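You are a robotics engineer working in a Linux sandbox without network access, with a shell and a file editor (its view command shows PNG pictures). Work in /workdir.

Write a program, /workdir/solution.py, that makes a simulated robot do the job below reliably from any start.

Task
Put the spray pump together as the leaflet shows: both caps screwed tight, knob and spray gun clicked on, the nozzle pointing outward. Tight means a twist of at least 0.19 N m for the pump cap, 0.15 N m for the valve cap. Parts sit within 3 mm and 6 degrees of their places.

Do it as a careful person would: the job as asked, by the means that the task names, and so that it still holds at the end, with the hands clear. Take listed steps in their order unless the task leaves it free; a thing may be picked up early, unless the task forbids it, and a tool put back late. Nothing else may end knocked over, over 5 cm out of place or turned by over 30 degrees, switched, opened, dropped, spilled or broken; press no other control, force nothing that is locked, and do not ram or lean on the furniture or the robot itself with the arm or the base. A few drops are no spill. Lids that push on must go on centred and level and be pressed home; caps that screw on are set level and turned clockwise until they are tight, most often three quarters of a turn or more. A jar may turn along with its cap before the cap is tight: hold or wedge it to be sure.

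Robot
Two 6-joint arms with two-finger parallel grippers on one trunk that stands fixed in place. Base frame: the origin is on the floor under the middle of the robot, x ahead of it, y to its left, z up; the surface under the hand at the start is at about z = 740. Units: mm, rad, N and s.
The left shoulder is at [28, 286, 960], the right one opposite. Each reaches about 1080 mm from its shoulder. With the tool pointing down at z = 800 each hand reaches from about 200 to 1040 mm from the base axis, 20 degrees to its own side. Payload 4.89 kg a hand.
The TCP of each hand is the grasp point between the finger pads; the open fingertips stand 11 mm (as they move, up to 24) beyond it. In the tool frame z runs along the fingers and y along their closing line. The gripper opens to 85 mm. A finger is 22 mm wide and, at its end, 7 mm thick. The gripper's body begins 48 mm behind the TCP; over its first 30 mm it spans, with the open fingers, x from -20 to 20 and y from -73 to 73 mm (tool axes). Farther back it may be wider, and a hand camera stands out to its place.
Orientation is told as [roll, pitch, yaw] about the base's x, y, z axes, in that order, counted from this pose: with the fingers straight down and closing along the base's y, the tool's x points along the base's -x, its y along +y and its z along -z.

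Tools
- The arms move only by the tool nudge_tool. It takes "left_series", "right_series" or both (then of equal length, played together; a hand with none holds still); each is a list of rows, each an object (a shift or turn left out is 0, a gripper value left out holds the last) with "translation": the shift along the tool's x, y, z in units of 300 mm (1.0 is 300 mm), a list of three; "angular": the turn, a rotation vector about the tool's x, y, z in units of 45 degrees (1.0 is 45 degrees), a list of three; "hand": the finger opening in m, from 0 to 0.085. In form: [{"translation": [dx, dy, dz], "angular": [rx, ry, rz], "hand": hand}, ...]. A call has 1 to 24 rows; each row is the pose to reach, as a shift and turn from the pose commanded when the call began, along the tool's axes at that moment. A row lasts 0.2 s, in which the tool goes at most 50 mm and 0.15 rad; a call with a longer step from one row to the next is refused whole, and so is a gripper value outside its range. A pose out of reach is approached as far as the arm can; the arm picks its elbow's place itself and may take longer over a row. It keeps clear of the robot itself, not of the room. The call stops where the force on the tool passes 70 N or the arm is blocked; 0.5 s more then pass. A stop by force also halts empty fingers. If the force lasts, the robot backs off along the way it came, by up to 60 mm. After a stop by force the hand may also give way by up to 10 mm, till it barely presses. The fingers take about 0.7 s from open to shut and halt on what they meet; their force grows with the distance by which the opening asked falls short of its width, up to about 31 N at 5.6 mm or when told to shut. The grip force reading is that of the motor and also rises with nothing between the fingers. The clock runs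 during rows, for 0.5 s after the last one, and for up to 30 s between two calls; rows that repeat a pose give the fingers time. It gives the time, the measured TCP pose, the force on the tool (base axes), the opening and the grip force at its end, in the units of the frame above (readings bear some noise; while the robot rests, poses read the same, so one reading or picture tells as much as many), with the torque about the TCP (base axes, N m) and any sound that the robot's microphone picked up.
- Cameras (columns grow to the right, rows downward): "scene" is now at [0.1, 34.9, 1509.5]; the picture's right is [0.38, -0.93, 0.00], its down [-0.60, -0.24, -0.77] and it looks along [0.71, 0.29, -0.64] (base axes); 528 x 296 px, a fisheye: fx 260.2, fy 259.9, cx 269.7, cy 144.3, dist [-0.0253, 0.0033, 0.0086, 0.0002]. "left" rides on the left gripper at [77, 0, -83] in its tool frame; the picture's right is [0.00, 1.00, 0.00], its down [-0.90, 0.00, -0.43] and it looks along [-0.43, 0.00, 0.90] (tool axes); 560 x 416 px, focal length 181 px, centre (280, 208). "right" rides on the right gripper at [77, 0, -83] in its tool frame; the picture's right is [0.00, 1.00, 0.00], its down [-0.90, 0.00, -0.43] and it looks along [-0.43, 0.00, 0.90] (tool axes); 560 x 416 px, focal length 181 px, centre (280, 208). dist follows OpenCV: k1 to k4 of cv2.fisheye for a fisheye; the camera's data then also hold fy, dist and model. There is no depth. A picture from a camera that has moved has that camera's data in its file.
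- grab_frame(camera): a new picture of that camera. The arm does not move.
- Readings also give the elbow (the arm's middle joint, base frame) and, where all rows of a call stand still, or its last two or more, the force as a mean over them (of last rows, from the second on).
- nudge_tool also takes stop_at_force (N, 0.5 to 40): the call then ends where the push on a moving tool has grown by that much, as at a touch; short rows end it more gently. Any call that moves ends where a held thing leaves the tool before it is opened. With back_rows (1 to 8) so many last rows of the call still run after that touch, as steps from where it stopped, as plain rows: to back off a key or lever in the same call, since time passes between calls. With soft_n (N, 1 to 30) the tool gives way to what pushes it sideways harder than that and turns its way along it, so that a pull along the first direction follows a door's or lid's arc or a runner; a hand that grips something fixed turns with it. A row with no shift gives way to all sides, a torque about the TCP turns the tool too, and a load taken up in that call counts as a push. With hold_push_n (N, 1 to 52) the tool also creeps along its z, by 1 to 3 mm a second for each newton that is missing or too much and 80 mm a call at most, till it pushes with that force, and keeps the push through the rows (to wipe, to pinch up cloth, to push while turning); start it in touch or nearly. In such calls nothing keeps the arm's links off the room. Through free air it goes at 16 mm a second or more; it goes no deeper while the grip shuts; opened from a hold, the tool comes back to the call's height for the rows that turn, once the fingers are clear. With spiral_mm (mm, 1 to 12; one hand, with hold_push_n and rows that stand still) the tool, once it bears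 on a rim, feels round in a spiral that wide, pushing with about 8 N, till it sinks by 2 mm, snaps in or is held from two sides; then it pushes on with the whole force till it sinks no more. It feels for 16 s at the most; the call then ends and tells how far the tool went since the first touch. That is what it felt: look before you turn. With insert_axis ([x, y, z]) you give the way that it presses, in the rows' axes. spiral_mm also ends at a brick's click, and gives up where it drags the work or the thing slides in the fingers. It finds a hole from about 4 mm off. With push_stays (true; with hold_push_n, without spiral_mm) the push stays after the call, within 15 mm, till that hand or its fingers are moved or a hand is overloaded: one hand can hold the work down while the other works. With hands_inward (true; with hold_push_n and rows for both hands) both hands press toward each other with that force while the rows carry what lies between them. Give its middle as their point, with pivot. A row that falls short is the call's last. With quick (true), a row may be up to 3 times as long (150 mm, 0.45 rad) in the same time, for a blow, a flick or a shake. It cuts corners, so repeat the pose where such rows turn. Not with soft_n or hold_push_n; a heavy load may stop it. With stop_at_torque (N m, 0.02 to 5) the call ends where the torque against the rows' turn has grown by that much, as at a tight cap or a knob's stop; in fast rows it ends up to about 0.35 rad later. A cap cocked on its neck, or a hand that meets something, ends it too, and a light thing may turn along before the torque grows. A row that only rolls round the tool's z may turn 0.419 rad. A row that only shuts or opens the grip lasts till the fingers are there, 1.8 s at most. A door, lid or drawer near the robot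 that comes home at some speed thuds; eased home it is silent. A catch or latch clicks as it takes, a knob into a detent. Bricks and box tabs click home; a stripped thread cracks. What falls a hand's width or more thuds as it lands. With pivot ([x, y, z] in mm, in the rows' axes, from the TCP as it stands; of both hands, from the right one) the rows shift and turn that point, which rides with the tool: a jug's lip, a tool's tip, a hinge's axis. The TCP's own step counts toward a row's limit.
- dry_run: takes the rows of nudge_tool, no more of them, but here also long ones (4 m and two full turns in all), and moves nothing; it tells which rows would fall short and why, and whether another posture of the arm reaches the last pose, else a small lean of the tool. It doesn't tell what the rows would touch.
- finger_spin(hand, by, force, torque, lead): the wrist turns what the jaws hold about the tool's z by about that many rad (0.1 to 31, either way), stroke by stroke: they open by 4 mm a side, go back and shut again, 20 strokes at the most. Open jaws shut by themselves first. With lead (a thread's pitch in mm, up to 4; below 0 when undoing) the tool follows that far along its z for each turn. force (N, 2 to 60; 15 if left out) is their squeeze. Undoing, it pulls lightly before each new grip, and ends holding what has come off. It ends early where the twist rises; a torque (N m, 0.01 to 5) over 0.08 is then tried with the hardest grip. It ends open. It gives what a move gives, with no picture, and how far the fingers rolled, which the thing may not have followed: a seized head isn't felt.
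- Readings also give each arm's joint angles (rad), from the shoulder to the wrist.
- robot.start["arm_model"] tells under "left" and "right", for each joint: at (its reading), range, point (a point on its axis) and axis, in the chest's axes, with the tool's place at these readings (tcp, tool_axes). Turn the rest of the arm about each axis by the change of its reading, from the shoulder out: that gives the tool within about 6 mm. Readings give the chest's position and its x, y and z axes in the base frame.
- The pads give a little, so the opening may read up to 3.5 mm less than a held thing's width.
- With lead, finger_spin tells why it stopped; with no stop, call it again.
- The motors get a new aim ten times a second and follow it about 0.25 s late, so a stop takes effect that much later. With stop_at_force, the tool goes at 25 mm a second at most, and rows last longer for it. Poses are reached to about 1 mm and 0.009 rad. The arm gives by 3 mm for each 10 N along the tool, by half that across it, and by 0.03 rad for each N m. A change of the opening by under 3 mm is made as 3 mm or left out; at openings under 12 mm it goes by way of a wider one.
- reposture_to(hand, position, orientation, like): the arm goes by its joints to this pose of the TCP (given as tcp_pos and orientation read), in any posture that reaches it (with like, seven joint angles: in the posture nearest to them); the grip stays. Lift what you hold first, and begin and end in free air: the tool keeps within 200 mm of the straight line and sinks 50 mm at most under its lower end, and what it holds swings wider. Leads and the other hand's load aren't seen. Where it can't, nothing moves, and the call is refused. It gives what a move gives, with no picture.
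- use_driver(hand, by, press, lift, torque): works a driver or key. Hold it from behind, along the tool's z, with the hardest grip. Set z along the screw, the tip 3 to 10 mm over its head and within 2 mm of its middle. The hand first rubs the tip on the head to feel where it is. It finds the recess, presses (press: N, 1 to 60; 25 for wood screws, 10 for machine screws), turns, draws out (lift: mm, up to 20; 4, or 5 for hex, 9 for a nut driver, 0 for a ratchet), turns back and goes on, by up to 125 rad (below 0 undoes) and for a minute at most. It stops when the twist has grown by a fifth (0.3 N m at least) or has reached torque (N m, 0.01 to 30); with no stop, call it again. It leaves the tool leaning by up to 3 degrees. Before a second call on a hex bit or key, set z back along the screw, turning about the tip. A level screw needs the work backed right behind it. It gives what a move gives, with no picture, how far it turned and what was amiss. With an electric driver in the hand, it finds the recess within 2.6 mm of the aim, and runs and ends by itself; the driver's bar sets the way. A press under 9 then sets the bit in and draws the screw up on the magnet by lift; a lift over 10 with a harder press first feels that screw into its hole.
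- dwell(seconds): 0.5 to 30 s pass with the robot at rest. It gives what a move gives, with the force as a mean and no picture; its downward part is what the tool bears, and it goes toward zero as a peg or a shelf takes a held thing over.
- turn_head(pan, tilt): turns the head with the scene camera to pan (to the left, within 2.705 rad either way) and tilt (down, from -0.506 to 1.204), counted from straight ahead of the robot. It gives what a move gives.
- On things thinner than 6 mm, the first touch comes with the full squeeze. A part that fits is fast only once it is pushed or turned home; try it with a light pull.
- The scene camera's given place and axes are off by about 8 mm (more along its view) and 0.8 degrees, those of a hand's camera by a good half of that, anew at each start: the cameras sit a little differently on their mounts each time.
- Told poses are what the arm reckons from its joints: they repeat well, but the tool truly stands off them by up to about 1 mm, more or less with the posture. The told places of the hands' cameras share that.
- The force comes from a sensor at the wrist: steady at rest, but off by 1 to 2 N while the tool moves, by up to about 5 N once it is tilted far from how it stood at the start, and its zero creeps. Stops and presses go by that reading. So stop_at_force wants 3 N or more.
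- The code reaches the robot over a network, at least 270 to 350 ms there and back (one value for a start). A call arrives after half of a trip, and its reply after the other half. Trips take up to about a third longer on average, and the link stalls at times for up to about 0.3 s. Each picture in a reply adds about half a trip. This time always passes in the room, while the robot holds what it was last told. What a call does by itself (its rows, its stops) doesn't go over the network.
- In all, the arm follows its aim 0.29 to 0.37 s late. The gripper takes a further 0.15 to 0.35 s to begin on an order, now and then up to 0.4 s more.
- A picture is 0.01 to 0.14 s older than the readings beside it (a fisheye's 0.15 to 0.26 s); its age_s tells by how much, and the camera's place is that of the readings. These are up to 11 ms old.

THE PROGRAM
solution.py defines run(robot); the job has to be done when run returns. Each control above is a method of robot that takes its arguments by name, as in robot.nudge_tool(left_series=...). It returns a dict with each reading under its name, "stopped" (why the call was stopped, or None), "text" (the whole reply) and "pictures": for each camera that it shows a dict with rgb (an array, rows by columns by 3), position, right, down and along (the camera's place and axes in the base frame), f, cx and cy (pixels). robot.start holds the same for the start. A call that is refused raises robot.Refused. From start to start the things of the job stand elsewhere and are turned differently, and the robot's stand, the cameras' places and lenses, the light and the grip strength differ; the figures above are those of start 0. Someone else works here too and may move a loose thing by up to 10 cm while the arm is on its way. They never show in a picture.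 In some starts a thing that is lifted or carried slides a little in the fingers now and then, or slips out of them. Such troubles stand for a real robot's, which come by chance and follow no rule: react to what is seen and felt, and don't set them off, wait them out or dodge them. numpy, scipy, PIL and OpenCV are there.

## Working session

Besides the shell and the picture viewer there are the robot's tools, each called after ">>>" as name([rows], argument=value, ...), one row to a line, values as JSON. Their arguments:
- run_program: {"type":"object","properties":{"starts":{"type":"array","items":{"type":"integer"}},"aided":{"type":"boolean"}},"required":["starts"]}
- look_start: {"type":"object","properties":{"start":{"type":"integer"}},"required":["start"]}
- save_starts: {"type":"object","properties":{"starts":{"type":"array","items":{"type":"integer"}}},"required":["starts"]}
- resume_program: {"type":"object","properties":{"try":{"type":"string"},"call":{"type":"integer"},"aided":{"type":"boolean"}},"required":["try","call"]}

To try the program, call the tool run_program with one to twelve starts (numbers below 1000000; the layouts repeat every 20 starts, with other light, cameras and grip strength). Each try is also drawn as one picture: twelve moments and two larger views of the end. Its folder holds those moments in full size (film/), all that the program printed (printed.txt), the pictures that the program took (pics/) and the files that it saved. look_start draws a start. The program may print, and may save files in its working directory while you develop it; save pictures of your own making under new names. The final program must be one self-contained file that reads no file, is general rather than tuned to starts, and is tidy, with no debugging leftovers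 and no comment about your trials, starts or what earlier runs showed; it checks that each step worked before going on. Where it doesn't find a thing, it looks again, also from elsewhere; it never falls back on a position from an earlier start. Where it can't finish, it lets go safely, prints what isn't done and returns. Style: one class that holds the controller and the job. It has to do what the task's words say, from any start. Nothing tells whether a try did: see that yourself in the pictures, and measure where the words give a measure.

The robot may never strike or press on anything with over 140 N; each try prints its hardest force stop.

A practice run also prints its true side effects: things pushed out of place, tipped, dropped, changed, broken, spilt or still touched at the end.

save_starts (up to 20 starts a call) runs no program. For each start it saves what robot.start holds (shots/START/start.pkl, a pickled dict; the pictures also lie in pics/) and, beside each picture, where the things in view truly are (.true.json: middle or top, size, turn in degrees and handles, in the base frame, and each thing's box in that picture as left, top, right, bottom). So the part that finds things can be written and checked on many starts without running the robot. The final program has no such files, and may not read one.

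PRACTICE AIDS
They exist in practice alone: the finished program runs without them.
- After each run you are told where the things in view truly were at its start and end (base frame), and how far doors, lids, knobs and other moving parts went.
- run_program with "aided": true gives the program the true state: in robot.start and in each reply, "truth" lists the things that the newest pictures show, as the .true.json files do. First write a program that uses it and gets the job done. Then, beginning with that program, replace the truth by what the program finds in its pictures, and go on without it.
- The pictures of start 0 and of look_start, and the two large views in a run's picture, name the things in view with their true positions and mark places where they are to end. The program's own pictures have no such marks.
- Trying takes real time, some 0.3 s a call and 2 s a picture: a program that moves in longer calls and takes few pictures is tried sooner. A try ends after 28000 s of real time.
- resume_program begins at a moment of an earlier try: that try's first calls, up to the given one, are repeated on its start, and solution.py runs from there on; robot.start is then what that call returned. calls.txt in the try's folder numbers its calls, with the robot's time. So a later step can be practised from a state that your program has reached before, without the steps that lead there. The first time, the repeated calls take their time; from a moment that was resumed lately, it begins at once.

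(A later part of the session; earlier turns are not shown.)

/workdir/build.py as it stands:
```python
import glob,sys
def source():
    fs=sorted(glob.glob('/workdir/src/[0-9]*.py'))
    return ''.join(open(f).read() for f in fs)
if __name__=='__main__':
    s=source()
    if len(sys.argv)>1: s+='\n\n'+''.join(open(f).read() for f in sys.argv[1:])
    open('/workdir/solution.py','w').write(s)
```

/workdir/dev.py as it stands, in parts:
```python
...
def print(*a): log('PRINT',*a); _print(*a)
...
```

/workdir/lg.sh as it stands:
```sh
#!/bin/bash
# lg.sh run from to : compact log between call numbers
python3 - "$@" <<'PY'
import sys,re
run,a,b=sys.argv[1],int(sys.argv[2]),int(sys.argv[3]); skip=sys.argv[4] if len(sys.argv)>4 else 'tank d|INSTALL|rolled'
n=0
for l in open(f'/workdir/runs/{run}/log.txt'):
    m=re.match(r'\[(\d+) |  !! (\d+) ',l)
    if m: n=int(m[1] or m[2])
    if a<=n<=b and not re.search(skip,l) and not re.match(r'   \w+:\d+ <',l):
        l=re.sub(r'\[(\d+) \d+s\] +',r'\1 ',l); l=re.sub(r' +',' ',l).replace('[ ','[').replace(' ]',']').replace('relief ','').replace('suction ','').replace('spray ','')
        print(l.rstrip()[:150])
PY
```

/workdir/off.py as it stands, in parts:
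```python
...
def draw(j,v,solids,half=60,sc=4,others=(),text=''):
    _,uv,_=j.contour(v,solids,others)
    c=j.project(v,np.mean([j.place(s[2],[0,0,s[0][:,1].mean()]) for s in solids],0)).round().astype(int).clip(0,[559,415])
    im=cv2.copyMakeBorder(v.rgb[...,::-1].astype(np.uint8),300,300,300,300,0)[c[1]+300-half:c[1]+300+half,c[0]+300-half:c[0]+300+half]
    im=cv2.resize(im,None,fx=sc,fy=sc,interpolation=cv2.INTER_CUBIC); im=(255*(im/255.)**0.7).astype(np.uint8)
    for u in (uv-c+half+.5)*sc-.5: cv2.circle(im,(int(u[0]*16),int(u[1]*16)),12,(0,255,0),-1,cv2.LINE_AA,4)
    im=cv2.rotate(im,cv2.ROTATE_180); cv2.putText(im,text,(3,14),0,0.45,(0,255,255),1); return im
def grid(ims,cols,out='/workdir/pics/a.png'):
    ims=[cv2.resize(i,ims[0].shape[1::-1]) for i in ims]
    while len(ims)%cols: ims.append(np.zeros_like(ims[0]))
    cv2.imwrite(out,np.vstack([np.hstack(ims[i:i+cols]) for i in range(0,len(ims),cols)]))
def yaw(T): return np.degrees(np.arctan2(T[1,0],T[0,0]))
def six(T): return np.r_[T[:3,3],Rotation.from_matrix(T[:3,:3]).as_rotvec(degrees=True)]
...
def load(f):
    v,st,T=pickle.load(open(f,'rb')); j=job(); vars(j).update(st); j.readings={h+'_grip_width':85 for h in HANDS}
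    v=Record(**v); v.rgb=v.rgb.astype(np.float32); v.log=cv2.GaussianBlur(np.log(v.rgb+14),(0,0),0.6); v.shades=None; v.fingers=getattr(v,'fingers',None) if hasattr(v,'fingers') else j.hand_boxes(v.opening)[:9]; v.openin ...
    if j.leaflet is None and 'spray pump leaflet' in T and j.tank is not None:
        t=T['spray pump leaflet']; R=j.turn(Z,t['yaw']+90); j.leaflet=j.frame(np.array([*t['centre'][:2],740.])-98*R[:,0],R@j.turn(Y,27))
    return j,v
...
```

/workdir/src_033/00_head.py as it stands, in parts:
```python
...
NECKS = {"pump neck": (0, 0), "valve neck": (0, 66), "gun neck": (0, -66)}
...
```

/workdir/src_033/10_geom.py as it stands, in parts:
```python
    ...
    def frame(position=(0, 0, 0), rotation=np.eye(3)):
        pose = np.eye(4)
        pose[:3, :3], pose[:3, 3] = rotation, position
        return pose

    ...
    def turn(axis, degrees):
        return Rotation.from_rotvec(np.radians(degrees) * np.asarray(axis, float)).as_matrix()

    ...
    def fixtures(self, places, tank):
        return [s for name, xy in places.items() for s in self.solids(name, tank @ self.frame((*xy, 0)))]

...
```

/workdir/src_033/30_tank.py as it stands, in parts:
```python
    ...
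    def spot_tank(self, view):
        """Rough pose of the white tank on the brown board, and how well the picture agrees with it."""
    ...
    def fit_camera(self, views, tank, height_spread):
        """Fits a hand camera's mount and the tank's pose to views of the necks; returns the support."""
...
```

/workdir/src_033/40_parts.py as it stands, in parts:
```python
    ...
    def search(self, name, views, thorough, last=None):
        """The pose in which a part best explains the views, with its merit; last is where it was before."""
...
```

```bash
cd /workdir; grep -h TIGHT runs/033_*/log.txt | awk '{print $4,$5,$6}' | sort -k2,2 -k1,1n | tr '\n' ';'; echo; grep -h ' inspect' runs/033_*/log.txt | python3 -c "
import sys,re,collections
d=collections.defaultdict(list)
for l in sys.stdin:
    n=re.search(r'inspect (.*?) \[',l)[1]; d[n].append(tuple(map(float,l.split()[-2:])))
for n,v in d.items(): print(n,len(v),min(a for a,b in v),min(b for a,b in v))"; grep -c spiral_mm runs/033_*/log.txt | cut -d: -f2 | tr '\n' ' '; echo; grep -n "PRINT" runs/033_start301/log.txt runs/033_start308/log.txt runs/033_start300/log.txt; grep -n "INSTALL suction" runs/033_start301/log.txt runs/033_start308/log.txt; grep -n "INSTALL gasket" runs/033_start308/log.txt
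```

```text
0.35 pump cap;0.35 pump cap;0.35 pump cap;0.38 pump cap;0.41 pump cap;0.42 pump cap;0.46 pump cap;0.47 pump cap;0.49 pump cap;0.51 pump cap;0.51 pump cap;0.56 pump cap;0.27 valve cap;0.27 valve cap;0.27 valve cap;0.27 valve cap;0.27 valve cap;0.27 valve cap;0.28 valve cap;0.28 valve cap;0.28 valve cap;0.29 valve cap;0.29 valve cap;0.32 valve cap;
relief valve 12 0.46 0.17
valve cap 12 0.23 0.64
gasket 12 0.59 0.86
barrel 12 0.69 0.75
piston 12 0.61 0.74
pump cap 12 0.66 0.86
knob 12 0.46 0.22
suction tube 12 0.4 0.15
spray gun 12 0.64 0.0
0 8 0 0 0 0 0 0 1 0 0 0 
runs/033_start301/log.txt:148:PRINT suction tube: it does not go in
runs/033_start301/log.txt:215:PRINT The spray pump is put together.
runs/033_start308/log.txt:49:PRINT gasket: it slipped out of the fingers
runs/033_start308/log.txt:63:PRINT gasket: it slipped out of the fingers
runs/033_start308/log.txt:153:PRINT suction tube: it slipped out of the fingers
runs/033_start308/log.txt:162:PRINT suction tube: it slipped out of the fingers
runs/033_start308/log.txt:190:PRINT The spray pump is put together.
runs/033_start300/log.txt:87:PRINT pump cap: it slipped out of the fingers
runs/033_start300/log.txt:139:PRINT spray gun: it has swung round in the fingers
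runs/033_start300/log.txt:163:PRINT The spray pump is put together.
runs/033_start301/log.txt:121:[324 834s] INSTALL suction tube
runs/033_start301/log.txt:151:[372 994s] INSTALL suction tube
runs/033_start308/log.txt:148:[365 999s] INSTALL suction tube
runs/033_start308/log.txt:154:[375 1018s] INSTALL suction tube
runs/033_start308/log.txt:163:[389 1063s] INSTALL suction tube
44:[126 328s] INSTALL gasket
50:[139 355s] INSTALL gasket
64:[160 434s] INSTALL gasket
```

View /workdir/runs/033_start301/film.png

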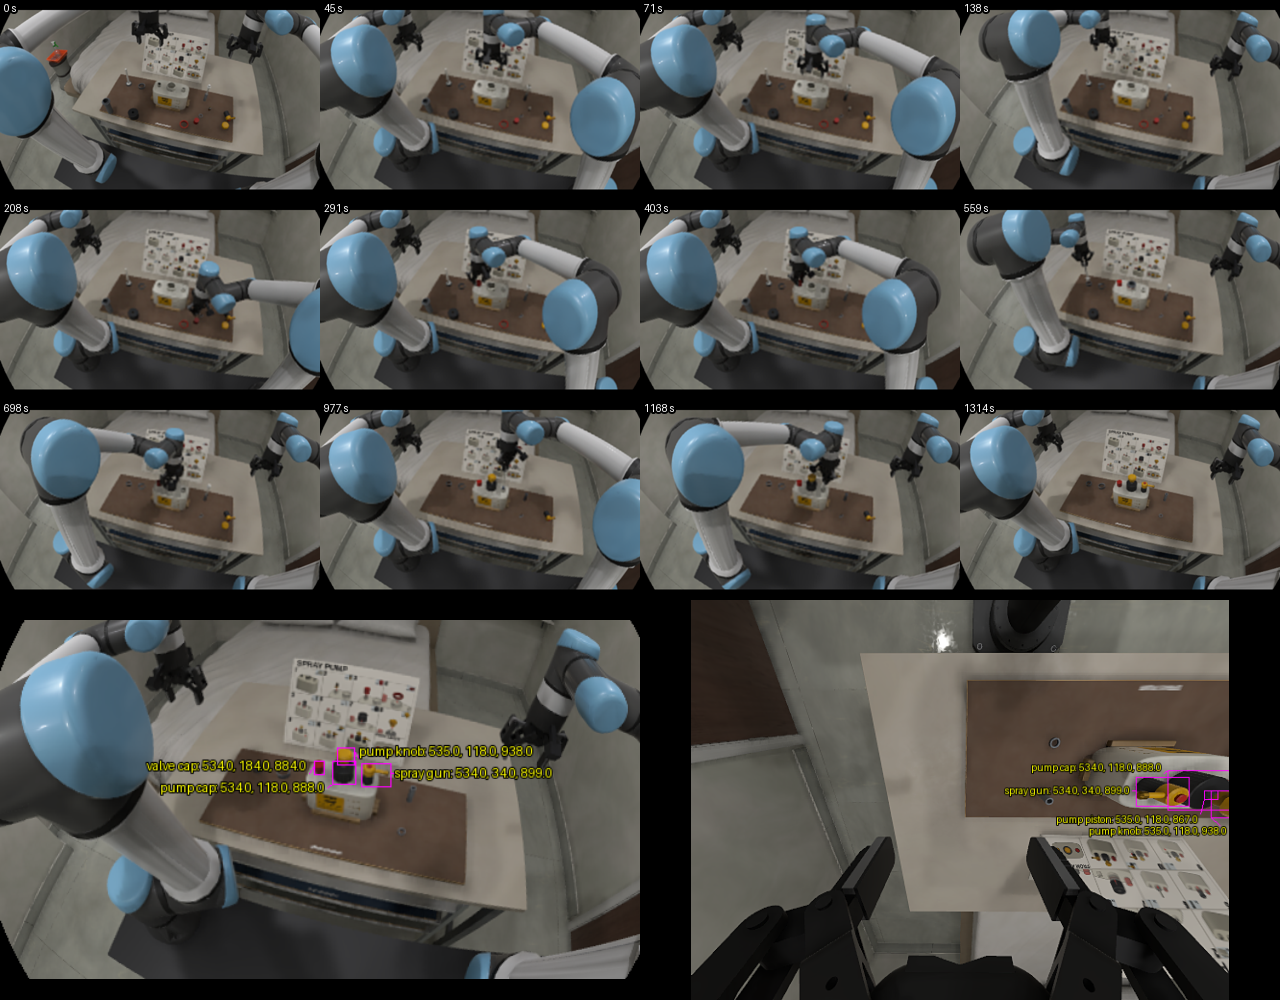

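```bash
cd /workdir && ./lg.sh 033_start301 324 440 'INSTALL|rolled'; echo; ./lg.sh 033_start308 126 185; echo; ./lg.sh 033_start308 365 420; sed -n 130,163p runs/033_start300/log.txt | cut -c1-170
```

```text
324 tank d [0.5 0.2] err yaw 2.2
324 inspect knob [-0.1 -0. 169.] None 0.54 0.26
324 plan tube right top 0 yaw 15 [0.1 -0.4 0.] room 25.0 open 32.8
326 search tube 4 merit 0.50 0.61 0.41 [50.7 -202. -0.3] 12.4s
328 search tube 5 merit 0.51 0.64 0.41 [50.5 -202.4 0.1] 12.3s
332 take tube right w 12.2 [0.2 -0. 146.9]
335 held tube [-0.7 1.6 -0.3]
335 tank d [-0.8 -0.2] err yaw 2.4
339 feel True foot [-0.8 -66.3 132.5] F [0.4, -0.4, 0.8] None
341 press 9 {} [-0.4 -66.3 132.4] F [0.7, -0.3, 2.4]
342 feel True foot [-0.6 -66. 132.5] F [0.8, -0.2, 0.7] None
 !! 343 910.5 the right tool went since the first touch: [2.3, -0.1, -1.1]
344 press 9 {'spiral_mm': 3} [1.3 -64.9 131.2] F [-0.3, 1.0, 2.8]
346 held tube [0. -1.1 -1.]
346 tank d [0. 0.6] err yaw 2.5
350 feel True foot [0. -65.9 132.] F [-0.2, -0.4, 0.1] None
352 press 9 {} [0. -65.9 132.] F [0.0, -0.6, 2.1]
353 feel True foot [0.2 -65.7 132.] F [0.2, -0.3, 0.6] None
 !! 354 943.9 the right tool went since the first touch: [0.8, -0.1, 0.0]
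355 press 9 {'spiral_mm': 4} [0.5 -65.6 131.9] F [0.0, -0.3, 3.8]
357 held tube [-0.8 -0.5 -0.1]
357 tank d [-0. 0.1] err yaw 2.4
361 feel True foot [0.2 -65.7 132.3] F [-0.1, -0.1, 1.2] None
363 press 9 {} [0.2 -65.7 132.3] F [0.1, -0.4, 2.8]
364 feel True foot [0.2 -65.6 132.3] F [0.1, 0.1, 1.1] None
 !! 365 977.1 the right tool went since the first touch: [1.9, 4.9, 0.0]
366 press 9 {'spiral_mm': 5} [1.9 -60.6 132.3] F [-0.7, 0.0, 2.7]
PRINT tube: it does not go in
367 SETDOWN tube top
370 feel True foot [70.5 -320. 0.5] F [-0.1, -0.5, -0.1] None
372 plan tube right top 0 yaw 15 [-0.1 0. 0.] room 25.0 open 32.8
374 GONE tube
374 search tube 1 merit 0.68 0.71 0.75 [69.9 -315.9 6.8] 4.6s
374 REPLAN tube 1
374 plan tube right foot 90 yaw 75 [0.6 -0.2 0.] room 6.2 open 28
376 search tube 2 merit 0.74 0.83 0.75 [70.6 -315.6 4.3] 10.3s
378 search tube 3 merit 0.71 0.80 0.72 [70.6 -316.1 4.] 10.9s
382 take tube right w 7.5 [73.4 0. 21.9]
382 handover [-31.5 -266.5 82.6] cost 1.0 0 [0. 0. 147.5] giver [44.9 0. -0.] 90 taker [-44.9 -0. 0.] 18 0.6s
385 held tube [0.1 -1. -0.1]
388 held tube [0.2 0.3 1.1]
391 take tube left w 12.9 [-0.6 0. 147.7]
398 held tube [-0.3 0.4 -0.8]
398 tank d [0.7 -0.] err yaw 2.0
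402 feel True foot [-0.3 -67. 131.8] F [-0.5, 0.1, 1.8] None
404 press 9 {} [-0.4 -67. 131.7] F [-0.2, 0.5, 3.5]
405 feel True foot [-0.4 -66.7 131.7] F [-0.1, -0.3, 2.0] None
 !! 406 1101.9 the left tool went since the first touch: [0.1, -2.1, -0.8]
407 press 9 {'spiral_mm': 3} [1.5 -68.3 131.2] F [-0.6, 0.6, 0.5]
409 held tube [0.6 0. -0.8]
409 tank d [0.3 -0.2] err yaw 1.9
413 feel True foot [2.1 -67.1 131.9] F [-0.4, 0.0, 1.2] None
415 press 9 {} [1.9 -67. 131.8] F [-0.7, 0.2, 3.5]
416 feel True foot [1.9 -67.1 131.9] F [-0.3, 0.1, 2.2] None
 !! 417 1135.2 the left tool went since the first touch: [0.4, 0.7, 0.0]
418 press 9 {'spiral_mm': 4} [1.5 -65.7 131.7] F [-0.6, -0.1, 0.7]
420 held tube [-0.5 -0.1 -0.1]
420 tank d [0. 0.3] err yaw 1.9
424 feel True foot [-0. -66.4 132.] F [-0.6, -0.2, 2.0] None
426 press 9 {} [-0. -66.5 131.9] F [-0.5, -0.1, 0.9]
427 feel True foot [-0. -66.6 132.] F [-0.4, -0.5, 1.5] None
 !! 428 1167.8 the left tool went since the first touch: [-2.4, -2.9, -79.9]
429 press 9 {'spiral_mm': 5} [-2.9 -67.5 51.9] F [-0.3, 0.2, 0.5]
430 feel True foot [-3.5 -68.6 23.2] F [-1.3, 0.5, 1.2] None
432 press 9 {} [-3.3 -68.6 23.2] F [-0.8, 0.4, 0.8]
433 feel True foot [-3.5 -68.6 23.] F [-0.8, 0.5, 1.0] None
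 !! 434 1180.3 stopped in row 4 (left hand): it sank and bears again, or is held from two sides; the commanded pose is now the measured one
 !! 434 1180.3 the left tool went since the first touch: [-1.5, 1.0, -8.8]
435 press 9 {'spiral_mm': 5} [-4.7 -66.6 14.4] F [-1.1, 0.6, 1.1]
436 feel True foot [-4.6 -66.6 14.4] F [-0.6, 0.4, 1.5] None

126 inspect valve cap [-2.7 66.1 118.] None 0.88 0.74
127 plan gasket left top 0 yaw 0 [0. -0. 0.] room 20.6 open 25.2
135 take gasket left w 9.6 [-0.6 -19.2 29.8]
 !! 138 353.4 stopped in row 3 (left hand): the held thing left the tool; the commanded pose is now the measured one
PRINT gasket: it slipped out of the fingers
144 search gasket 2 merit 0.80 0.80 0.80 [98.1 143.5 -0.] 5.8s
144 plan gasket left top 0 yaw -15 [-0. -0. 0.] room 17.5 open 25.2
146 search gasket 3 merit 0.81 0.81 0.82 [98. 143.3 -0.1] 8.7s
148 search gasket 4 merit 0.74 0.85 0.65 [98.7 142.6 12.] 9.9s
148 REPLAN gasket 2
148 plan gasket left foot 30 yaw -15 [7.8 29. -0.] room 10.0 open 22
151 search gasket 5 merit 0.74 0.84 0.65 [98.6 142.7 12.1] 11.4s
153 search gasket 5 merit 0.77 0.88 0.67 [98.5 142.5 12.1] 9.7s
157 take gasket left w 3.1 [-1.9 -16.8 20.8]
157 handover [-42.7 206.5 190.9] cost 13.1 -25 [-16.8 11.8 31.4] giver [-66.5 0. 0.] -79 taker [66.5 -0. 0.] -79 0.7s
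 !! 159 432.2 stopped in row 7 (left hand): the held thing left the tool; the commanded pose is now the measured one
PRINT gasket: it slipped out of the fingers
165 search gasket 2 merit 0.76 0.78 0.69 [72.3 150.1 -0.1] 6.2s
165 plan gasket left top 0 yaw -45 [-0. -0. 0.] room 10.0 open 25.2
167 search gasket 3 merit 0.75 0.85 0.67 [72.5 149.7 11.8] 8.8s
167 REPLAN gasket 1
167 plan gasket left foot 30 yaw 30 [-15. 26. 0.] room 16.9 open 22
169 search gasket 4 merit 0.75 0.85 0.67 [72.5 149.6 11.7] 10.0s
171 search gasket 5 merit 0.79 0.88 0.73 [72.3 149.3 11.6] 11.5s
175 take gasket left w 4.7 [-2.7 16.8 20.5]
175 handover [-9. 273.7 151.5] cost 13.8 -25 [-19.2 -7.3 31.4] giver [-62.2 -22.6 0.] -127 taker [62.2 22.6 -0.] -132 0.9s
180 held gasket SLID [-0.5 0.8 -4.5]
180 handover [-11.8 215.5 195.7] cost 13.8 -25 [-19.6 -5.9 31.4] giver [-61.2 -22.3 0.] -131 taker [61.2 22.3 -0.] -119 1.0s
182 held gasket [0. -0. -0.2]
185 held gasket SLID [3.4 0. 0.1]

365 inspect knob [-1.4 0.1 169.] None 0.70 0.53
365 plan tube right top 0 yaw 15 [0.4 -0.1 0.] room 25.0 open 32.8
373 take tube right w 12.5 [0.3 -0. 147.2]
 !! 374 1016.0 stopped in row 5 (right hand): the held thing left the tool; the commanded pose is now the measured one
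PRINT tube: it slipped out of the fingers
379 search tube 2 merit 0.86 0.90 0.81 [62.2 -199.5 0.] 0.4s
379 plan tube right top 0 yaw 15 [0.5 -0.4 0.] room 25.0 open 32.8
381 search tube 3 merit 0.84 0.90 0.79 [62.3 -199.7 0.] 10.3s
383 search tube 4 merit 0.81 0.89 0.74 [62.4 -200.2 -0.] 13.3s
387 take tube right w 12.5 [0. 0. 147.3]
 !! 388 1061.5 stopped in row 5 (right hand): the held thing left the tool; the commanded pose is now the measured one
PRINT tube: it slipped out of the fingers
393 search tube 2 merit 0.82 0.91 0.74 [61.7 -199.6 0.] 3.7s
393 plan tube right top 0 yaw 15 [0.3 -0.3 0.] room 25.0 open 32.8
395 search tube 3 merit 0.82 0.90 0.74 [62. -199.7 0.] 7.0s
397 search tube 4 merit 0.81 0.89 0.73 [62.8 -199.6 -0.1] 10.2s
401 take tube right w 12.5 [0.2 0. 146.8]
404 held tube [0.6 -0.4 0.]
409 feel True foot [-0.3 -65.8 13.9] F [-0.4, -0.5, 0.8] None
414 touch [-0.1 0.1 11.5] F [-0.8, 0.2, 1.2]
414 rise -0.5 tube
419 inspect tube [-1.4 -66.1 14.] None 0.50 0.16
419 plan gun right foot 90 yaw -78 [0.7 0.2 -0.] room 25.0 open 49.6
[344 877s] INSTALL spray gun
[344 877s]  plan spray gun right foot 90 yaw 76 [-0.2  0.1  0. ] room 23.6 open 49.6
[352 894s]  take spray gun right w 30.4 [14.  -0.  10.6] 
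[352 894s]  handover [ -29.9 -292.4   92.6] cost 1.8 0 [ 0.   0.  53.2] giver [45.1 -0.   0. ] 105 taker [-45.1  -0.    0. ] 14 0.6s
[355 899s]  held spray gun SLID [-10.    0.2  -5.1]
[355 899s]  handover [ -30.3 -288.4  103.4] cost 1.9 0 [ 0.   0.  53.2] giver [50.1 -0.   0. ] 107 taker [-50.1  -0.    0. ] 28 0.5s
[357 902s]  held spray gun  [ 0.   0.1 -0.1]
[361 910s]  held spray gun  [-0.  -0.7  0.2]
   hand_over:1480 < hand_over:1975 < install:1790 < install:1991
PRINT spray gun: it has swung round in the fingers
[363 915s]  SETDOWN spray gun foot
[368 926s]  feel True foot [ -11.6 -355.6   64.9] F [1.7, -0.6, 1.5] None
[370 930s] INSTALL spray gun
[370 930s]  plan spray gun right foot -90 yaw -89 [ 0.5  0.  -0. ] room 25.0 open 49.6
[374 939s]  GONE spray gun 
[374 939s]  search spray gun 1 merit 0.85 0.89 0.82 [ -12.4 -401.7   15.9]  1.1s
[374 939s]  REPLAN spray gun 1
[374 939s]  plan spray gun right foot -90 yaw -92 [-0.4  0.   0. ] room 25.0 open 49.6
[378 946s]  search spray gun 3 merit 0.83 0.85 0.81 [ -12.6 -401.7   15.8]  5.2s
[382 959s]  take spray gun right w 30.4 [-14.1   0.   11.5] 
[382 959s]  handover [ -30.  -291.8   91.9] cost 0.7 0 [ 0.   0.  53.2] giver [45. -0.  0.] -75 taker [-45.  -0.   0.] 29 0.3s
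[385 964s]  held spray gun  [ 0.8 -0.3  0.4]
[389 972s]  held spray gun  [-1.1  0.2  0.2]
[392 981s]  take spray gun left w 30.4 [-0.1  0.  53.8] 
[397 995s]  held spray gun  [-0.3  0.4 -1.1]
[397 995s]  tank d [0.2 0.2] err  yaw -0.8
[400 1002s]  feel True foot [ -0.4 -66.2 129.4] F [0.4, 0.4, -0.3] None
[402 1006s]  press 9 {} [ -0.4 -66.2 117.5] F [-0.2, 0.9, 3.3]
[403 1007s]  feel True foot [ -0.4 -66.2 117.6] F [0.0, 0.5, 2.2] None
  !! 405 1009.9 heard: snap
[406 1011s]  press 22 {} [ -0.5 -66.2 116.2] F [-0.3, 0.8, 3.5]
[412 1022s]  tank d [1.1 0.6] err  yaw -0.6
[412 1022s]  inspect spray gun [ -1.1 -66.3 115.1]  None 0.81 0.00
PRINT The spray pump is put together.
```

```bash
cd /workdir && grep -E "yaw -?[0-9]+\.[0-9]" runs/033_start301/log.txt | grep -E "tank d|cal " | awk '{print $1,$NF}' | tr '\n' ' '; echo; grep -E "cal " runs/033_start301/log.txt; grep -E "tank d" runs/033_start300/log.txt | awk '{print $1,$NF}' | tr '\n' ' '; echo; cat src/30_tank.py src/20_vision.py
```

```text
[17 -0.7] [34 4.3] [82 2.9 [101 2.8 [115 2.5 [156 3.3 [169 3.2 [182 3.1 [197 2.6 [212 2.5 [225 2.6 [240 2.4 [254 2.4 [296 1.8 [310 2.1 [324 2.2 [335 2.4 [346 2.5 [357 2.4 [398 2.0 [409 1.9 [420 1.9 [446 0.5 [470 0.1 [487 0.4 
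[17 34s] cal left [535.4 120.1 752.6] yaw -0.03 [-3.4  0.5 -0.7]
[34 71s] cal right [535.3 119.1 752.4] yaw 3.16 [-1.2 -1.6  4.3]
[66 -0.1 [79 0.0 [90 -0.2 [130 -2.3 [152 -1.8 [167 -1.5 [183 -1.2 [197 -1.6 [210 -1.5 [225 -1.8 [250 -1.5 [289 -1.7 [303 -1.7 [319 -1.5 [330 -1.8 [344 -1.3 [397 -0.8 [412 -0.6 
    # ---------------------------------------------------------------- finding the tank, calibrating the cameras

    def spot_tank(self, view):
        """Rough pose of the white tank on the brown board, and how well the picture agrees with it."""
        top = np.mgrid[-42:43:14, -84:85:14].reshape(2, -1).T
        top = top[np.hypot(*top.T) > 30]
        ring = np.mgrid[-200:161:20, -410:411:20].reshape(2, -1).T
        ring = ring[(np.abs(ring) > (110, 150)).any(1)]
        on_board = ((ring > BOARD[0]) & (ring < BOARD[1])).all(1)
        keep = ~on_board | (np.arange(len(ring)) % 2 == 0)
        points = np.vstack([np.c_[top, np.full(len(top), TANK_HEIGHT)], np.c_[ring, np.zeros(len(ring))][keep]])
        expected = np.r_[np.ones(len(top)), np.where(on_board, 0, 0.6)[keep]]
        blue = cv2.GaussianBlur(view.log[..., 2], (0, 0), 1.5)
        pixels = np.mgrid[:blue.shape[0], :blue.shape[1]][::-1].reshape(2, -1).T
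        free = np.isinf(self.obstruction(view, self.rays(view, pixels), tank=False)).reshape(blue.shape)
        free = np.pad(free[1:-1, 1:-1], 1).astype(np.float32)
        best = (-1.0, np.array([600.0, 0.0]), 0.0)
        for span, step, swing, turn in ((360, 15, 42, 6), (18, 3, 6, 1.5)):
            _, middle, heading = best
            spots = middle + np.mgrid[-span:span + 1:step, -span:span + 1:step].reshape(2, -1).T
            spots = np.c_[spots, np.full(len(spots), TABLE_HEIGHT + BOARD_THICKNESS)]
            for yaw in heading + np.arange(-swing, swing + 0.1, turn):
                pixels = self.project(view, spots[:, None] + points @ self.turn(Z, yaw).T)
                w, value = self.sample(free, pixels), self.sample(blue, pixels)
                count = w.sum(1, keepdims=True) + 1e-6
                a = value - (w * value).sum(1, keepdims=True) / count
                b = expected - (w * expected).sum(1, keepdims=True) / count
                merit = (w * a * b).sum(1) / np.sqrt((w * a * a).sum(1) * (w * b * b).sum(1) + 1e-6)
                merit *= np.minimum(count[:, 0] / len(points) / 0.7, 1)
                if merit.max() > best[0]:
                    best = (float(merit.max()), spots[merit.argmax(), :2], yaw)
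        return self.frame((*best[1], TABLE_HEIGHT + BOARD_THICKNESS), self.turn(Z, best[2])), best[0]

    def fit_camera(self, views, tank, height_spread):
        """Fits a hand camera's mount and the tank's pose to views of the necks; returns the support."""
        hand = views[0].hand
        base_mount = self.mount[hand]
        spread = np.array([8, 8, 10, 0.8, 0.8, 0.8, 20, 20, height_spread, 4], float)

        def posed(x):
            return (base_mount @ self.frame(x[:3], self.turn(x[3:6], 1)),
                    self.frame(tank[:3, 3] + x[6:9], self.turn(Z, x[9]) @ tank[:3, :3]))

        x, support = np.zeros(10), 0.0
        for search, reach in ((28, 3), (10, 3), (0, 3), (0, 2), (0, 1.5), (0, 1.2), (0, 1.2)):
            self.mount[hand], self.tank = posed(x)
            necks, matches = self.fixtures(NECKS, self.tank), []
            for view in views:
                view.camera = view.told @ self.mount[hand]
                shift = self.edge_shift(view, necks[:1] if search > 10 else necks, search) if search else 0
                matches.append(self.match(self.altered(view, centre=view.centre + shift),
                                          necks[:1] if search > 10 else necks, (), reach))
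            matches = [(v, m) for v, m in zip(views, matches) if m]
            if not matches:
                return 0.0
            own = [self.local(self.tank, m.points) for _, m in matches]
            weights = np.concatenate([m.weight for _, m in matches])
            support = float(np.mean(weights * (np.abs(np.concatenate([m.offset for _, m in matches])) < 0.75)))

            def residuals(x):
                mount, pose = posed(x)
                return np.concatenate([((self.project(v, self.place(pose, p), v.told @ mount) - m.targets)
                                        * m.normals).sum(1) for (v, m), p in zip(matches, own)])

            x = self.solve(residuals, weights * EDGE_WEIGHT, x, spread, 20 if search else reach / 2.2)
        self.mount[hand], self.tank = posed(x)
        for view in views:
            view.camera = view.told @ self.mount[hand]
        return support

    def calibrate(self, hand):
        """Finds the tank, learns how the hand's camera sits, and feels the neck's rim for the true height."""
        side = SIDE[hand]
        for spot in ((550, 60 * side), (680, 160 * side), (470, -60 * side)):
            self.go(hand, self.upright_tool((*spot, TABLE_HEIGHT + 380)), 85)
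            tank, merit = self.spot_tank(self.look(hand))
            if merit < 0.5:
                continue
            views, self.mount[hand] = [], np.eye(4)
            for offset, yaw in (((5, 0, 258), 0), ((45, 50 * side, 198), 0), ((5, 0, 198), 90 * side),
                                ((5, 0, 198), 0), ((5, 0, 198), -90 * side)):
                self.go(hand, self.upright_tool(self.place(tank, offset), yaw))
                views.append(self.look(hand))
            if self.fit_camera(views, tank, 3) < 0.3:
                continue
            rise = self.feel_rise(hand, self.place(self.tank, NECK_HEIGHT * Z), 38, 0)
            self.go(hand, self.shifted(self.tool[hand], 60 * Z), 85)
            self.mount[hand] = np.eye(4)
            if rise > -10 and self.fit_camera(views, self.shifted(self.tank, rise * Z), 0.01) > 0.3:
                self.balance_white(views)
                return views[0]
        raise RuntimeError("the tank was not found")

    def find_leaflet(self, views):
        """Lays the grid of the leaflet's panels on the dark lines that the views show behind the board."""
        grid = np.array([(0, y, z) for y in range(-195, 200, 15) for z in (13, 101, 189)]
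                        + [(0, y, z) for y in (-201, -100, 0, 100, 201) for z in range(20, 190, 12)], float)
        lines = [np.minimum(cv2.morphologyEx(view.log.mean(2), cv2.MORPH_BLACKHAT, np.ones((5, 5))), 0.1)
                 for view in views]
        best = (-1.0, np.array([205.0, 0, -BOARD_THICKNESS]), 0.0)
        for depth, width, step, swing, turn in ((75, 150, 3, 22, 1.5), (4, 4, 1, 1.5, 0.5)):
            _, middle, heading = best
            spots = middle + np.mgrid[-depth:depth + 1:step, -width:width + 1:step, :1].reshape(3, -1).T
            for yaw in heading + np.arange(-swing, swing + 0.1, turn):
                points = spots[:, None] + grid @ (self.turn(Z, yaw) @ self.turn(Y, LEAFLET_LEAN)).T
                points = self.place(self.tank, points)
                merit = sum(self.sample(line, self.project(v, points)).mean(1) for v, line in zip(views, lines))
                if merit.max() > best[0]:
                    best = (float(merit.max()), spots[merit.argmax()], yaw)
        self.leaflet = self.tank @ self.frame(best[1], self.turn(Z, best[2]) @ self.turn(Y, LEAFLET_LEAN))

    def fixed_solids(self, tank):
        """The necks and the parts that are fitted to them."""
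        return self.fixtures(NECKS, tank) + [s for n, own in self.fitted.items() for s in self.solids(n, tank @ own)]

    def follow_tank(self, views, others=()):
        """The tank has play between its blocks: fits its place anew to what is seen on top of it."""
        tank, support = self.fit(self.fixed_solids, self.tank, views, (1.5, 1.5, 0, 0, 0, 1), others=others,
                                 reaches=(2.5, 1.5, 1.2))
        if support > 0.3:
            self.tank = tank

    # ---------------------------------------------------------------- pictures

    def told_camera(self, picture):
        axes = np.array([picture["right"], picture["down"], picture["along"]]).T
        return self.frame(picture["position"], Rotation.from_matrix(axes).as_matrix())

    def make_view(self, hand, picture, tool, opening):
        told, rgb = self.told_camera(picture), np.asarray(picture["rgb"], np.float32)
        return Record(hand=hand, told=told, camera=told @ self.mount[hand], tool=tool, rgb=rgb, f=picture["f"],
                      log=cv2.GaussianBlur(np.log(rgb + 14), (0, 0), 0.6), fingers=self.hand_boxes(opening)[:9],
                      centre=np.array([picture["cx"], picture["cy"]]) - 0.5, shades=None)

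    @staticmethod
    def altered(view, **changes):
        return Record(**{**vars(view), **changes})

    def look(self, hand):
        picture = self.robot.grab_frame(camera=hand)["pictures"][hand]
        self.tool[hand] = self.told_camera(picture) @ np.linalg.inv(self.lens[hand])
        return self.make_view(hand, picture, self.tool[hand], self.opening(hand))

    def project(self, view, points, camera=None):
        q = self.local(view.camera if camera is None else camera, points)
        return q[..., :2] / np.maximum(q[..., 2:], 1.0) * view.f + view.centre

    def rays(self, view, pixels):
        flat = (np.asarray(pixels, float) - view.centre) / view.f
        return self.unit(np.concatenate([flat, np.ones_like(flat[..., :1])], -1) @ view.camera[:3, :3].T)

    def on_plane(self, view, pixels, height):
        rays, eye = self.rays(view, pixels), view.camera[:3, 3]
        return eye + rays * (height - eye[2]) / np.minimum(rays[..., 2:], -0.05)

    @staticmethod
    def sample(image, pixels):
        grid = np.ascontiguousarray(pixels, np.float32)
        return cv2.remap(image, grid[..., 0], grid[..., 1], cv2.INTER_LINEAR, borderMode=cv2.BORDER_REPLICATE)

    @staticmethod
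    def in_picture(view, pixels, margin=3):
        return ((pixels >= margin) & (pixels <= np.array(view.rgb.shape[1::-1]) - 1 - margin)).all(-1)

    def obstruction(self, view, rays, others=(), tank=True):
        """Distance along rays from the camera to the fingers, the leaflet, the tank's body or other things."""
        eye = view.camera[:3, 3]
        far = self.cast_boxes(view.tool, view.fingers, eye, rays)
        if self.leaflet is not None:
            far = np.minimum(far, self.cast_boxes(self.leaflet, LEAFLET_BOX, eye, rays))
        if tank and self.tank is not None:
            far = np.minimum(far, self.cast_boxes(self.tank, self.tank_boxes(), eye, rays))
        return np.minimum(far, self.cast(others, eye, rays)[0])

    # ---------------------------------------------------------------- fitting outlines to edges

    def contour(self, view, solids, others=()):
        """Visible points on the rims and silhouettes of solids, with their pixels and normals in the picture."""
        eye = view.camera[:3, 3]
        points, tangents = [], []
        for corners, _, pose in solids:
            e = self.local(pose, eye)
            p, t = [], []
            for k, (r, z) in enumerate(corners):
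                if r > 0 and not (k and (corners[0] == corners[k]).all()):
                    a = np.linspace(0, 2 * np.pi, int(14 + 2.2 * r), endpoint=False)
                    p.append(np.c_[r * np.cos(a), r * np.sin(a), np.full(len(a), z)])
                    t.append(np.c_[-np.sin(a), np.cos(a), 0 * a])
            for (r0, z0), (r1, z1) in zip(corners[:-1], corners[1:]):
                slope = (r1 - r0) / max(z1 - z0, 1e-3)
                cosine = (r0 + slope * (e[2] - z0)) / (np.hypot(e[0], e[1]) + 1e-6)
                if z1 - z0 > 2 and abs(cosine) < 1:
                    count = int((z1 - z0) / 3) + 1
                    z = z0 + (z1 - z0) * (np.arange(count) + 0.5) / count
                    r = r0 + slope * (z - z0)
                    for a in np.arctan2(e[1], e[0]) + np.arccos(cosine) * np.array([1, -1]):
                        p.append(np.c_[r * np.cos(a), r * np.sin(a), z])
                        t.append(np.tile([slope * np.cos(a), slope * np.sin(a), 1], (count, 1)))
            points.append(self.place(pose, np.vstack(p)))
            tangents.append(np.vstack(t) @ pose[:3, :3].T)
        points, tangents = np.vstack(points), np.vstack(tangents)
        rays, distance = self.unit(points - eye), np.linalg.norm(points - eye, axis=1)
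        pixels = self.project(view, points)
        seen = (self.in_picture(view, pixels) & np.isinf(self.cast(solids, points, -rays)[0])
                & (self.obstruction(view, rays, others) > distance - 1))
        along = self.unit(self.project(view, points + 0.1 * tangents) - pixels)
        return points[seen], pixels[seen], np.c_[-along[:, 1], along[:, 0]][seen]

    def edges_near(self, view, pixels, normals, reach):
        """Offset to the likeliest edge along each normal, and that edge's strength."""
        steps = np.arange(-reach - 1, reach + 1.01, 0.25)
        line = pixels[:, None] + steps[:, None] * normals[:, None]
        along = np.c_[normals[:, 1], -normals[:, 0]][:, None]
        profile = sum(self.sample(view.log, line + k * along) for k in (-1, 0, 1)) / 3
        slope, steps = np.linalg.norm(profile[:, 4:] - profile[:, :-4], axis=2), steps[2:-2]
        middle = slope[:, 2:-2]
        peak = (middle >= slope[:, 1:-3]) & (middle > slope[:, 3:-1])
        merit = np.where(peak, np.sqrt(middle) * np.exp(-0.5 * (steps[2:-2] / reach) ** 2), 0)
        row, k = np.arange(len(pixels)), merit.argmax(1) + 2
        before, top, after = slope[row, k - 2], slope[row, k], slope[row, k + 2]
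        fraction = 0.25 * (before - after) / np.minimum(before - 2 * top + after, -1e-6)
        return steps[k] + np.clip(fraction, -0.4, 0.4), np.where(merit.max(1) > 0, top, 0)

    def match(self, view, solids, others, reach):
        points, pixels, normals = self.contour(view, solids, others)
        if len(points) < 4:
            return None
        offset, strength = self.edges_near(view, pixels, normals, reach)
        return Record(view=view, points=points, normals=normals, targets=pixels + offset[:, None] * normals,
                      offset=offset, weight=np.clip((strength - 0.035) / 0.12, 0, 1))

    @staticmethod
    def solve(residuals, weights, start, spread, scale):
        """Robust least squares with a Gaussian prior of the given spread about zero."""
        x = start.copy()
        base = residuals(x)
        jacobian = np.array([residuals(x + 0.01 * e) - base for e in np.eye(len(x))]).T / 0.01
        for _ in range(5):
            error = base + jacobian @ (x - start)
            w = weights / (1 + (error / scale) ** 2) ** 1.5
            normal = jacobian.T @ (jacobian * w[:, None]) + np.diag(spread ** -2.0)
            x -= np.linalg.solve(normal, jacobian.T @ (w * error) + x * spread ** -2.0)
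        return x

    def fit(self, shape, pose, views, spread, axes=np.eye(3), pivot=None, others=(), reaches=(3, 2, 1.5, 1.2),
            prior=None):
        """Moves a shape onto its edges. spread: how far it may shift (mm) and turn (degrees) in the given axes.

        Returns the pose and the share of the visible outline that lies on an edge."""
        prior = pose if prior is None else prior
        pivot = prior[:3, 3] if pivot is None else pivot
        spread = np.maximum(np.array(spread, float), 1e-3)

        def posed(x):
            return self.shifted(self.swung(prior, self.turn(axes @ x[3:], 1), pivot), axes @ x[:3])

        change = pose @ np.linalg.inv(prior)
        x = np.r_[(self.place(change, pivot) - pivot) @ axes,
                  Rotation.from_matrix(change[:3, :3]).as_rotvec(degrees=True) @ axes]
        support = 0.0
        for reach in (*reaches, None):
            pose = posed(x)
            matches = [m for m in (self.match(v, shape(pose), others, reach or 1.2) for v in views) if m]
            if not matches:
                return pose, 0.0
            weights = np.concatenate([m.weight for m in matches])
            if reach is None:
                support = float(np.mean(weights * (np.abs(np.concatenate([m.offset for m in matches])) < 0.75)))
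                break
            own = [self.local(pose, m.points) for m in matches]

            def residuals(x):
                moved = posed(x)
                return np.concatenate([((self.project(m.view, self.place(moved, p)) - m.targets) * m.normals).sum(1)
                                       for m, p in zip(matches, own)])

            x = self.solve(residuals, weights * EDGE_WEIGHT, x, spread, reach / 2.2)
        return pose, support

    def edge_merit(self, view, pixels, normals):
        """For each row of pixels, how well they lie on edges that run across the normals."""
        grey = cv2.GaussianBlur(view.log.mean(2), (0, 0), 0.8)
        slope = np.dstack([cv2.Sobel(grey, cv2.CV_32F, 1, 0), cv2.Sobel(grey, cv2.CV_32F, 0, 1)]) / 8
        found = self.sample(slope, pixels)
        across = np.abs((found * normals).sum(2))
        return (np.minimum(across / 0.05, 1) * (across / (np.linalg.norm(found, axis=2) + 1e-3)) ** 4).mean(1)

    def edge_shift(self, view, solids, radius):
        """The shift in pixels that lays a whole outline best on the picture's edges."""
        _, pixels, normals = self.contour(view, solids)
        if len(pixels) < 20:
            return np.zeros(2)
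        shifts = np.mgrid[-radius:radius + 1, -radius:radius + 1].reshape(2, -1).T.astype(float)
        return shifts[self.edge_merit(view, pixels + shifts[:, None], normals).argmax()]
```

```bash
cd /workdir && grep -h "cal right" runs/0{19,23,24,25,29,33}_*/log.txt | sed 's/.*yaw //' | awk '{print $1}' | sort -n | tr '\n' ' '; echo; echo; grep -h "cal left" runs/0{19,23,24,25,29,33}_*/log.txt | sed 's/.*yaw //' | awk '{print $1}' | sort -n | tr '\n' ' '; echo; cat off.py; sed -n 1,40p t30.py; ls runs/033_start301 | head -30 | tr '\n' ' '
```

```text
-0.60 -0.33 -0.30 -0.24 -0.20 -0.16 -0.15 -0.14 -0.13 -0.13 -0.12 -0.10 -0.10 -0.10 -0.09 -0.08 -0.08 -0.05 -0.05 -0.04 -0.03 -0.03 -0.01 0.01 0.01 0.03 0.03 0.03 0.03 0.04 0.04 0.04 0.04 0.04 0.04 0.05 0.05 0.05 0.07 0.08 0.09 0.10 0.10 0.11 0.11 0.11 0.13 0.14 0.19 0.20 0.22 0.22 0.24 0.24 0.25 0.25 0.27 0.27 0.28 0.28 0.31 0.33 0.36 0.45 0.53 3.16 

-0.40 -0.37 -0.34 -0.33 -0.30 -0.27 -0.26 -0.24 -0.22 -0.21 -0.19 -0.18 -0.18 -0.17 -0.17 -0.16 -0.16 -0.15 -0.14 -0.14 -0.13 -0.13 -0.11 -0.11 -0.11 -0.11 -0.11 -0.10 -0.08 -0.08 -0.07 -0.07 -0.06 -0.05 -0.03 -0.03 -0.02 -0.00 0.00 0.01 0.01 0.01 0.01 0.01 0.03 0.03 0.03 0.04 0.04 0.05 0.08 0.08 0.08 0.09 0.09 0.09 0.11 0.11 0.13 0.13 0.15 0.15 0.16 0.18 0.20 0.47 
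import build,pickle,glob,time,numpy as np,cv2,os
np.set_printoptions(precision=2,suppress=True,linewidth=170)
exec(compile(build.source(),'src','exec'),globals())
def job():
    j=PumpAssembly.__new__(PumpAssembly); j.mount={h:np.eye(4) for h in HANDS}; j.tank=None; j.leaflet=None; j.sightings={}; j.disturbed=set(); j.loose={}; j.fitted={}; j.doubtful=set(); j.held=None; j.misses=[]; j.felt={}; j.lifted=set(); j.knocks=0; j.next_part=lambda:next((n for n in PARTS if n not in j.fitted),None); j.engaged=set(); j.white={h:None for h in HANDS}; return j
def oldviews(j,pat):
    out=[]
    for f in sorted(glob.glob(pat)):
        p,pose,r,T=pickle.load(open(f,'rb')); h=os.path.basename(f).split('_')[1]
        v=j.make_view(h,p,j.frame(*pose),r[h+'_grip_width']); v.T=T; v.name=f; out.append(v)
    return out
def draw(j,v,solids,half=60,sc=4,others=(),text=''):
    _,uv,_=j.contour(v,solids,others)
    c=j.project(v,np.mean([j.place(s[2],[0,0,s[0][:,1].mean()]) for s in solids],0)).round().astype(int).clip(0,[559,415])
    im=cv2.copyMakeBorder(v.rgb[...,::-1].astype(np.uint8),300,300,300,300,0)[c[1]+300-half:c[1]+300+half,c[0]+300-half:c[0]+300+half]
    im=cv2.resize(im,None,fx=sc,fy=sc,interpolation=cv2.INTER_CUBIC); im=(255*(im/255.)**0.7).astype(np.uint8)
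    for u in (uv-c+half+.5)*sc-.5: cv2.circle(im,(int(u[0]*16),int(u[1]*16)),12,(0,255,0),-1,cv2.LINE_AA,4)
    im=cv2.rotate(im,cv2.ROTATE_180); cv2.putText(im,text,(3,14),0,0.45,(0,255,255),1); return im
def grid(ims,cols,out='/workdir/pics/a.png'):
    ims=[cv2.resize(i,ims[0].shape[1::-1]) for i in ims]
    while len(ims)%cols: ims.append(np.zeros_like(ims[0]))
    cv2.imwrite(out,np.vstack([np.hstack(ims[i:i+cols]) for i in range(0,len(ims),cols)]))
def yaw(T): return np.degrees(np.arctan2(T[1,0],T[0,0]))
def six(T): return np.r_[T[:3,3],Rotation.from_matrix(T[:3,:3]).as_rotvec(degrees=True)]
TN={'relief valve':'relief valve','valve cap':'valve cap','gasket':'neck gasket','barrel':'pump barrel','piston':'pump piston','pump cap':'pump cap','knob':'pump knob','suction tube':'suction tube','spray gun':'spray gun'}
def truepose(j,n,T):
    t=T[TN[n]]; c=np.array(t['centre'],float)
    if n=='spray gun':
        a=np.radians(t['yaw']); x=np.array([np.cos(a),np.sin(a),0]); z=np.array([np.sin(a),-np.cos(a),0]); R=np.array([x,np.cross(z,x),z]).T@j.turn(Z,-12)
        p=c-18.5*x-30.5*z; p[2]=752+15.5; return j.frame(p,R)
    if t['tilt']>3: return None
    return j.frame([c[0],c[1],t['foot_top_z'][0]])
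def caljob(s):
    j=job(); j.mount,j.tank=pickle.load(open('/workdir/cal9.pkl','rb'))[s]; return j
def load(f):
    v,st,T=pickle.load(open(f,'rb')); j=job(); vars(j).update(st); j.readings={h+'_grip_width':85 for h in HANDS}
    v=Record(**v); v.rgb=v.rgb.astype(np.float32); v.log=cv2.GaussianBlur(np.log(v.rgb+14),(0,0),0.6); v.shades=None; v.fingers=getattr(v,'fingers',None) if hasattr(v,'fingers') else j.hand_boxes(v.opening)[:9]; v.opening=getattr(v,'opening',2*v.fingers[0,0,1]); v.T=T; v.name=f
    if j.leaflet is None and 'spray pump leaflet' in T and j.tank is not None:
        t=T['spray pump leaflet']; R=j.turn(Z,t['yaw']+90); j.leaflet=j.frame(np.array([*t['centre'][:2],740.])-98*R[:,0],R@j.turn(Y,27))
    return j,v
def loadall(run,pat):
    r=[load(f) for f in sorted(glob.glob(f'/workdir/runs/{run}/{pat}.pkl'))]
    j=r[-1][0]
    for _,v in r: v.camera=v.told@j.mount[v.hand]
    return j,[v for _,v in r]
def crop(j,v,p,half=40,sc=5,img=None):
    c=j.project(v,np.array(p,float)).round().astype(int).clip(0,[559,415])
    im=v.rgb[...,::-1].astype(np.uint8) if img is None else np.dstack([np.uint8(img*255)]*3) if img.ndim==2 else np.uint8(img*255)
    im=cv2.copyMakeBorder(im,300,300,300,300,0)[c[1]+300-half:c[1]+300+half,c[0]+300-half:c[0]+300+half]
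    im=cv2.resize(im,None,fx=sc,fy=sc,interpolation=cv2.INTER_CUBIC)
    if img is None: im=(255*(im/255.)**0.7).astype(np.uint8)
    return cv2.rotate(im,cv2.ROTATE_180)
from off import *
from multiprocessing import Pool
import collections
def one(d):
    fs=sorted(glob.glob(d+'/*_inspect.pkl')); out=[]
    for a,b in zip(fs[::2],fs[1::2]):
        (_,u),(j,v)=load(a),load(b); views=[u,v]; n=j.next_part(); part=PARTS[n]
        pose=j.frame((*j.mouth_xy(n),j.seat(n)[2,3]),j.seat(n)[:3,:3]); j.follow_tank(views,j.solids(n,pose)); others=j.surroundings(n)
        start=j.frame((*j.mouth_xy(n),pose[2,3]),pose[:3,:3])
        found,s=j.fit(lambda p:j.solids(n,p),start,views,(0.8,0.8,0.3,0.7,0.7,8),pivot=j.place(start,part.length*Z),others=others)
        out.append((n,round(j.agreement(n,found,views,others)[0],2),round(s,2),d[5:]))
    return out
if __name__=='__main__':
    R=collections.defaultdict(list)
    for o in Pool(2).map(one,sorted(glob.glob('runs/019_*')+glob.glob('runs/02[3459]_*'))):
        for n,*r in o: R[n].append(tuple(r))
    for n in R: print(n,len(R[n]),[(float(a),b,c) for a,b,c in sorted(R[n])[:4]])
0003_calibrate.pkl 0005_calibrate.pkl 0007_calibrate.pkl 0009_calibrate.pkl 0011_calibrate.pkl 0013_calibrate.pkl 0020_calibrate.pkl 0022_calibrate.pkl 0024_calibrate.pkl 0026_calibrate.pkl 0028_calibrate.pkl 0030_calibrate.pkl 0036_look_from.pkl 0038_look_from.pkl 0040_look_from.pkl 0042_look_from.pkl 0045_look_from.pkl 0047_look_from.pkl 0049_look_from.pkl 0051_look_from.pkl 0053_look_from.pkl 0055_look_from.pkl 0057_look_from.pkl 0059_look_from.pkl 0062_look_from.pkl 0064_look_from.pkl 0066_look_from.pkl 0068_look_from.pkl 0070_pick.pkl 0072_pick.pkl 
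```

```bash
cd /workdir && cat > t31.py <<'EOF'
from off import *
d='runs/033_start301'
fs=sorted(glob.glob(d+'/*_calibrate.pkl'))[6:]
L=[load(f) for f in fs]; j=L[0][0]; v0=L[0][1]; views=[v for _,v in L[1:]]
tank,merit=j.spot_tank(v0); print('spot',tank[:3,3],yaw(tank),merit)
ims=[]
for y in (None,-4.5,-3,-1.5,0,1.5,3,4.5):
    j.mount['right']=np.eye(4); t=tank if y is None else j.frame(tank[:3,3],j.turn(Z,y))
    t0=time.process_time(); s=j.fit_camera(views,t,3); print(y,'support %.2f'%s,j.tank[:3,3],'yaw %.2f'%yaw(j.tank),six(j.mount['right']),'%.1fs'%(time.process_time()-t0))
    if y in (None,0): ims+=[draw(j,v,j.fixtures(NECKS,j.tank),95,3,text=str(y)) for v in views[2:4]]
grid(ims,2)
EOF
python3 t31.py
```

```text
spot [534. 129. 752.] 3.0000000000000004 0.8199073029427032
None support 0.43 [535.42 119.1  752.44] yaw 3.75 [-2.08 -1.67  4.03 -0.31  0.37 -1.45] 0.5s
-4.5 support 0.42 [535.06 119.29 752.36] yaw -3.00 [-0.99 -0.95  4.11 -0.05  0.03  0.03] 0.5s
-3 support 0.62 [535.12 119.37 752.44] yaw -0.08 [-0.33 -0.62  5.38  0.06 -0.17 -0.09] 0.5s
-1.5 support 0.66 [535.12 119.39 752.43] yaw -0.04 [-0.18 -0.44  5.56  0.12 -0.22 -0.08] 0.4s
0 support 0.66 [535.13 119.39 752.43] yaw -0.00 [-0.23 -0.4   5.56  0.12 -0.2  -0.11] 0.4s
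1.5 support 0.44 [535.52 119.06 752.44] yaw 4.22 [-2.98 -1.66  3.88 -0.31  0.65 -2.  ] 0.4s
3 support 0.43 [535.42 119.1  752.44] yaw 3.75 [-2.08 -1.67  4.03 -0.31  0.37 -1.45] 0.5s
4.5 support 0.45 [535.07 119.31 752.39] yaw 5.14 [-0.67 -0.79  4.61 -0.01 -0.09 -0.09] 0.5s
```

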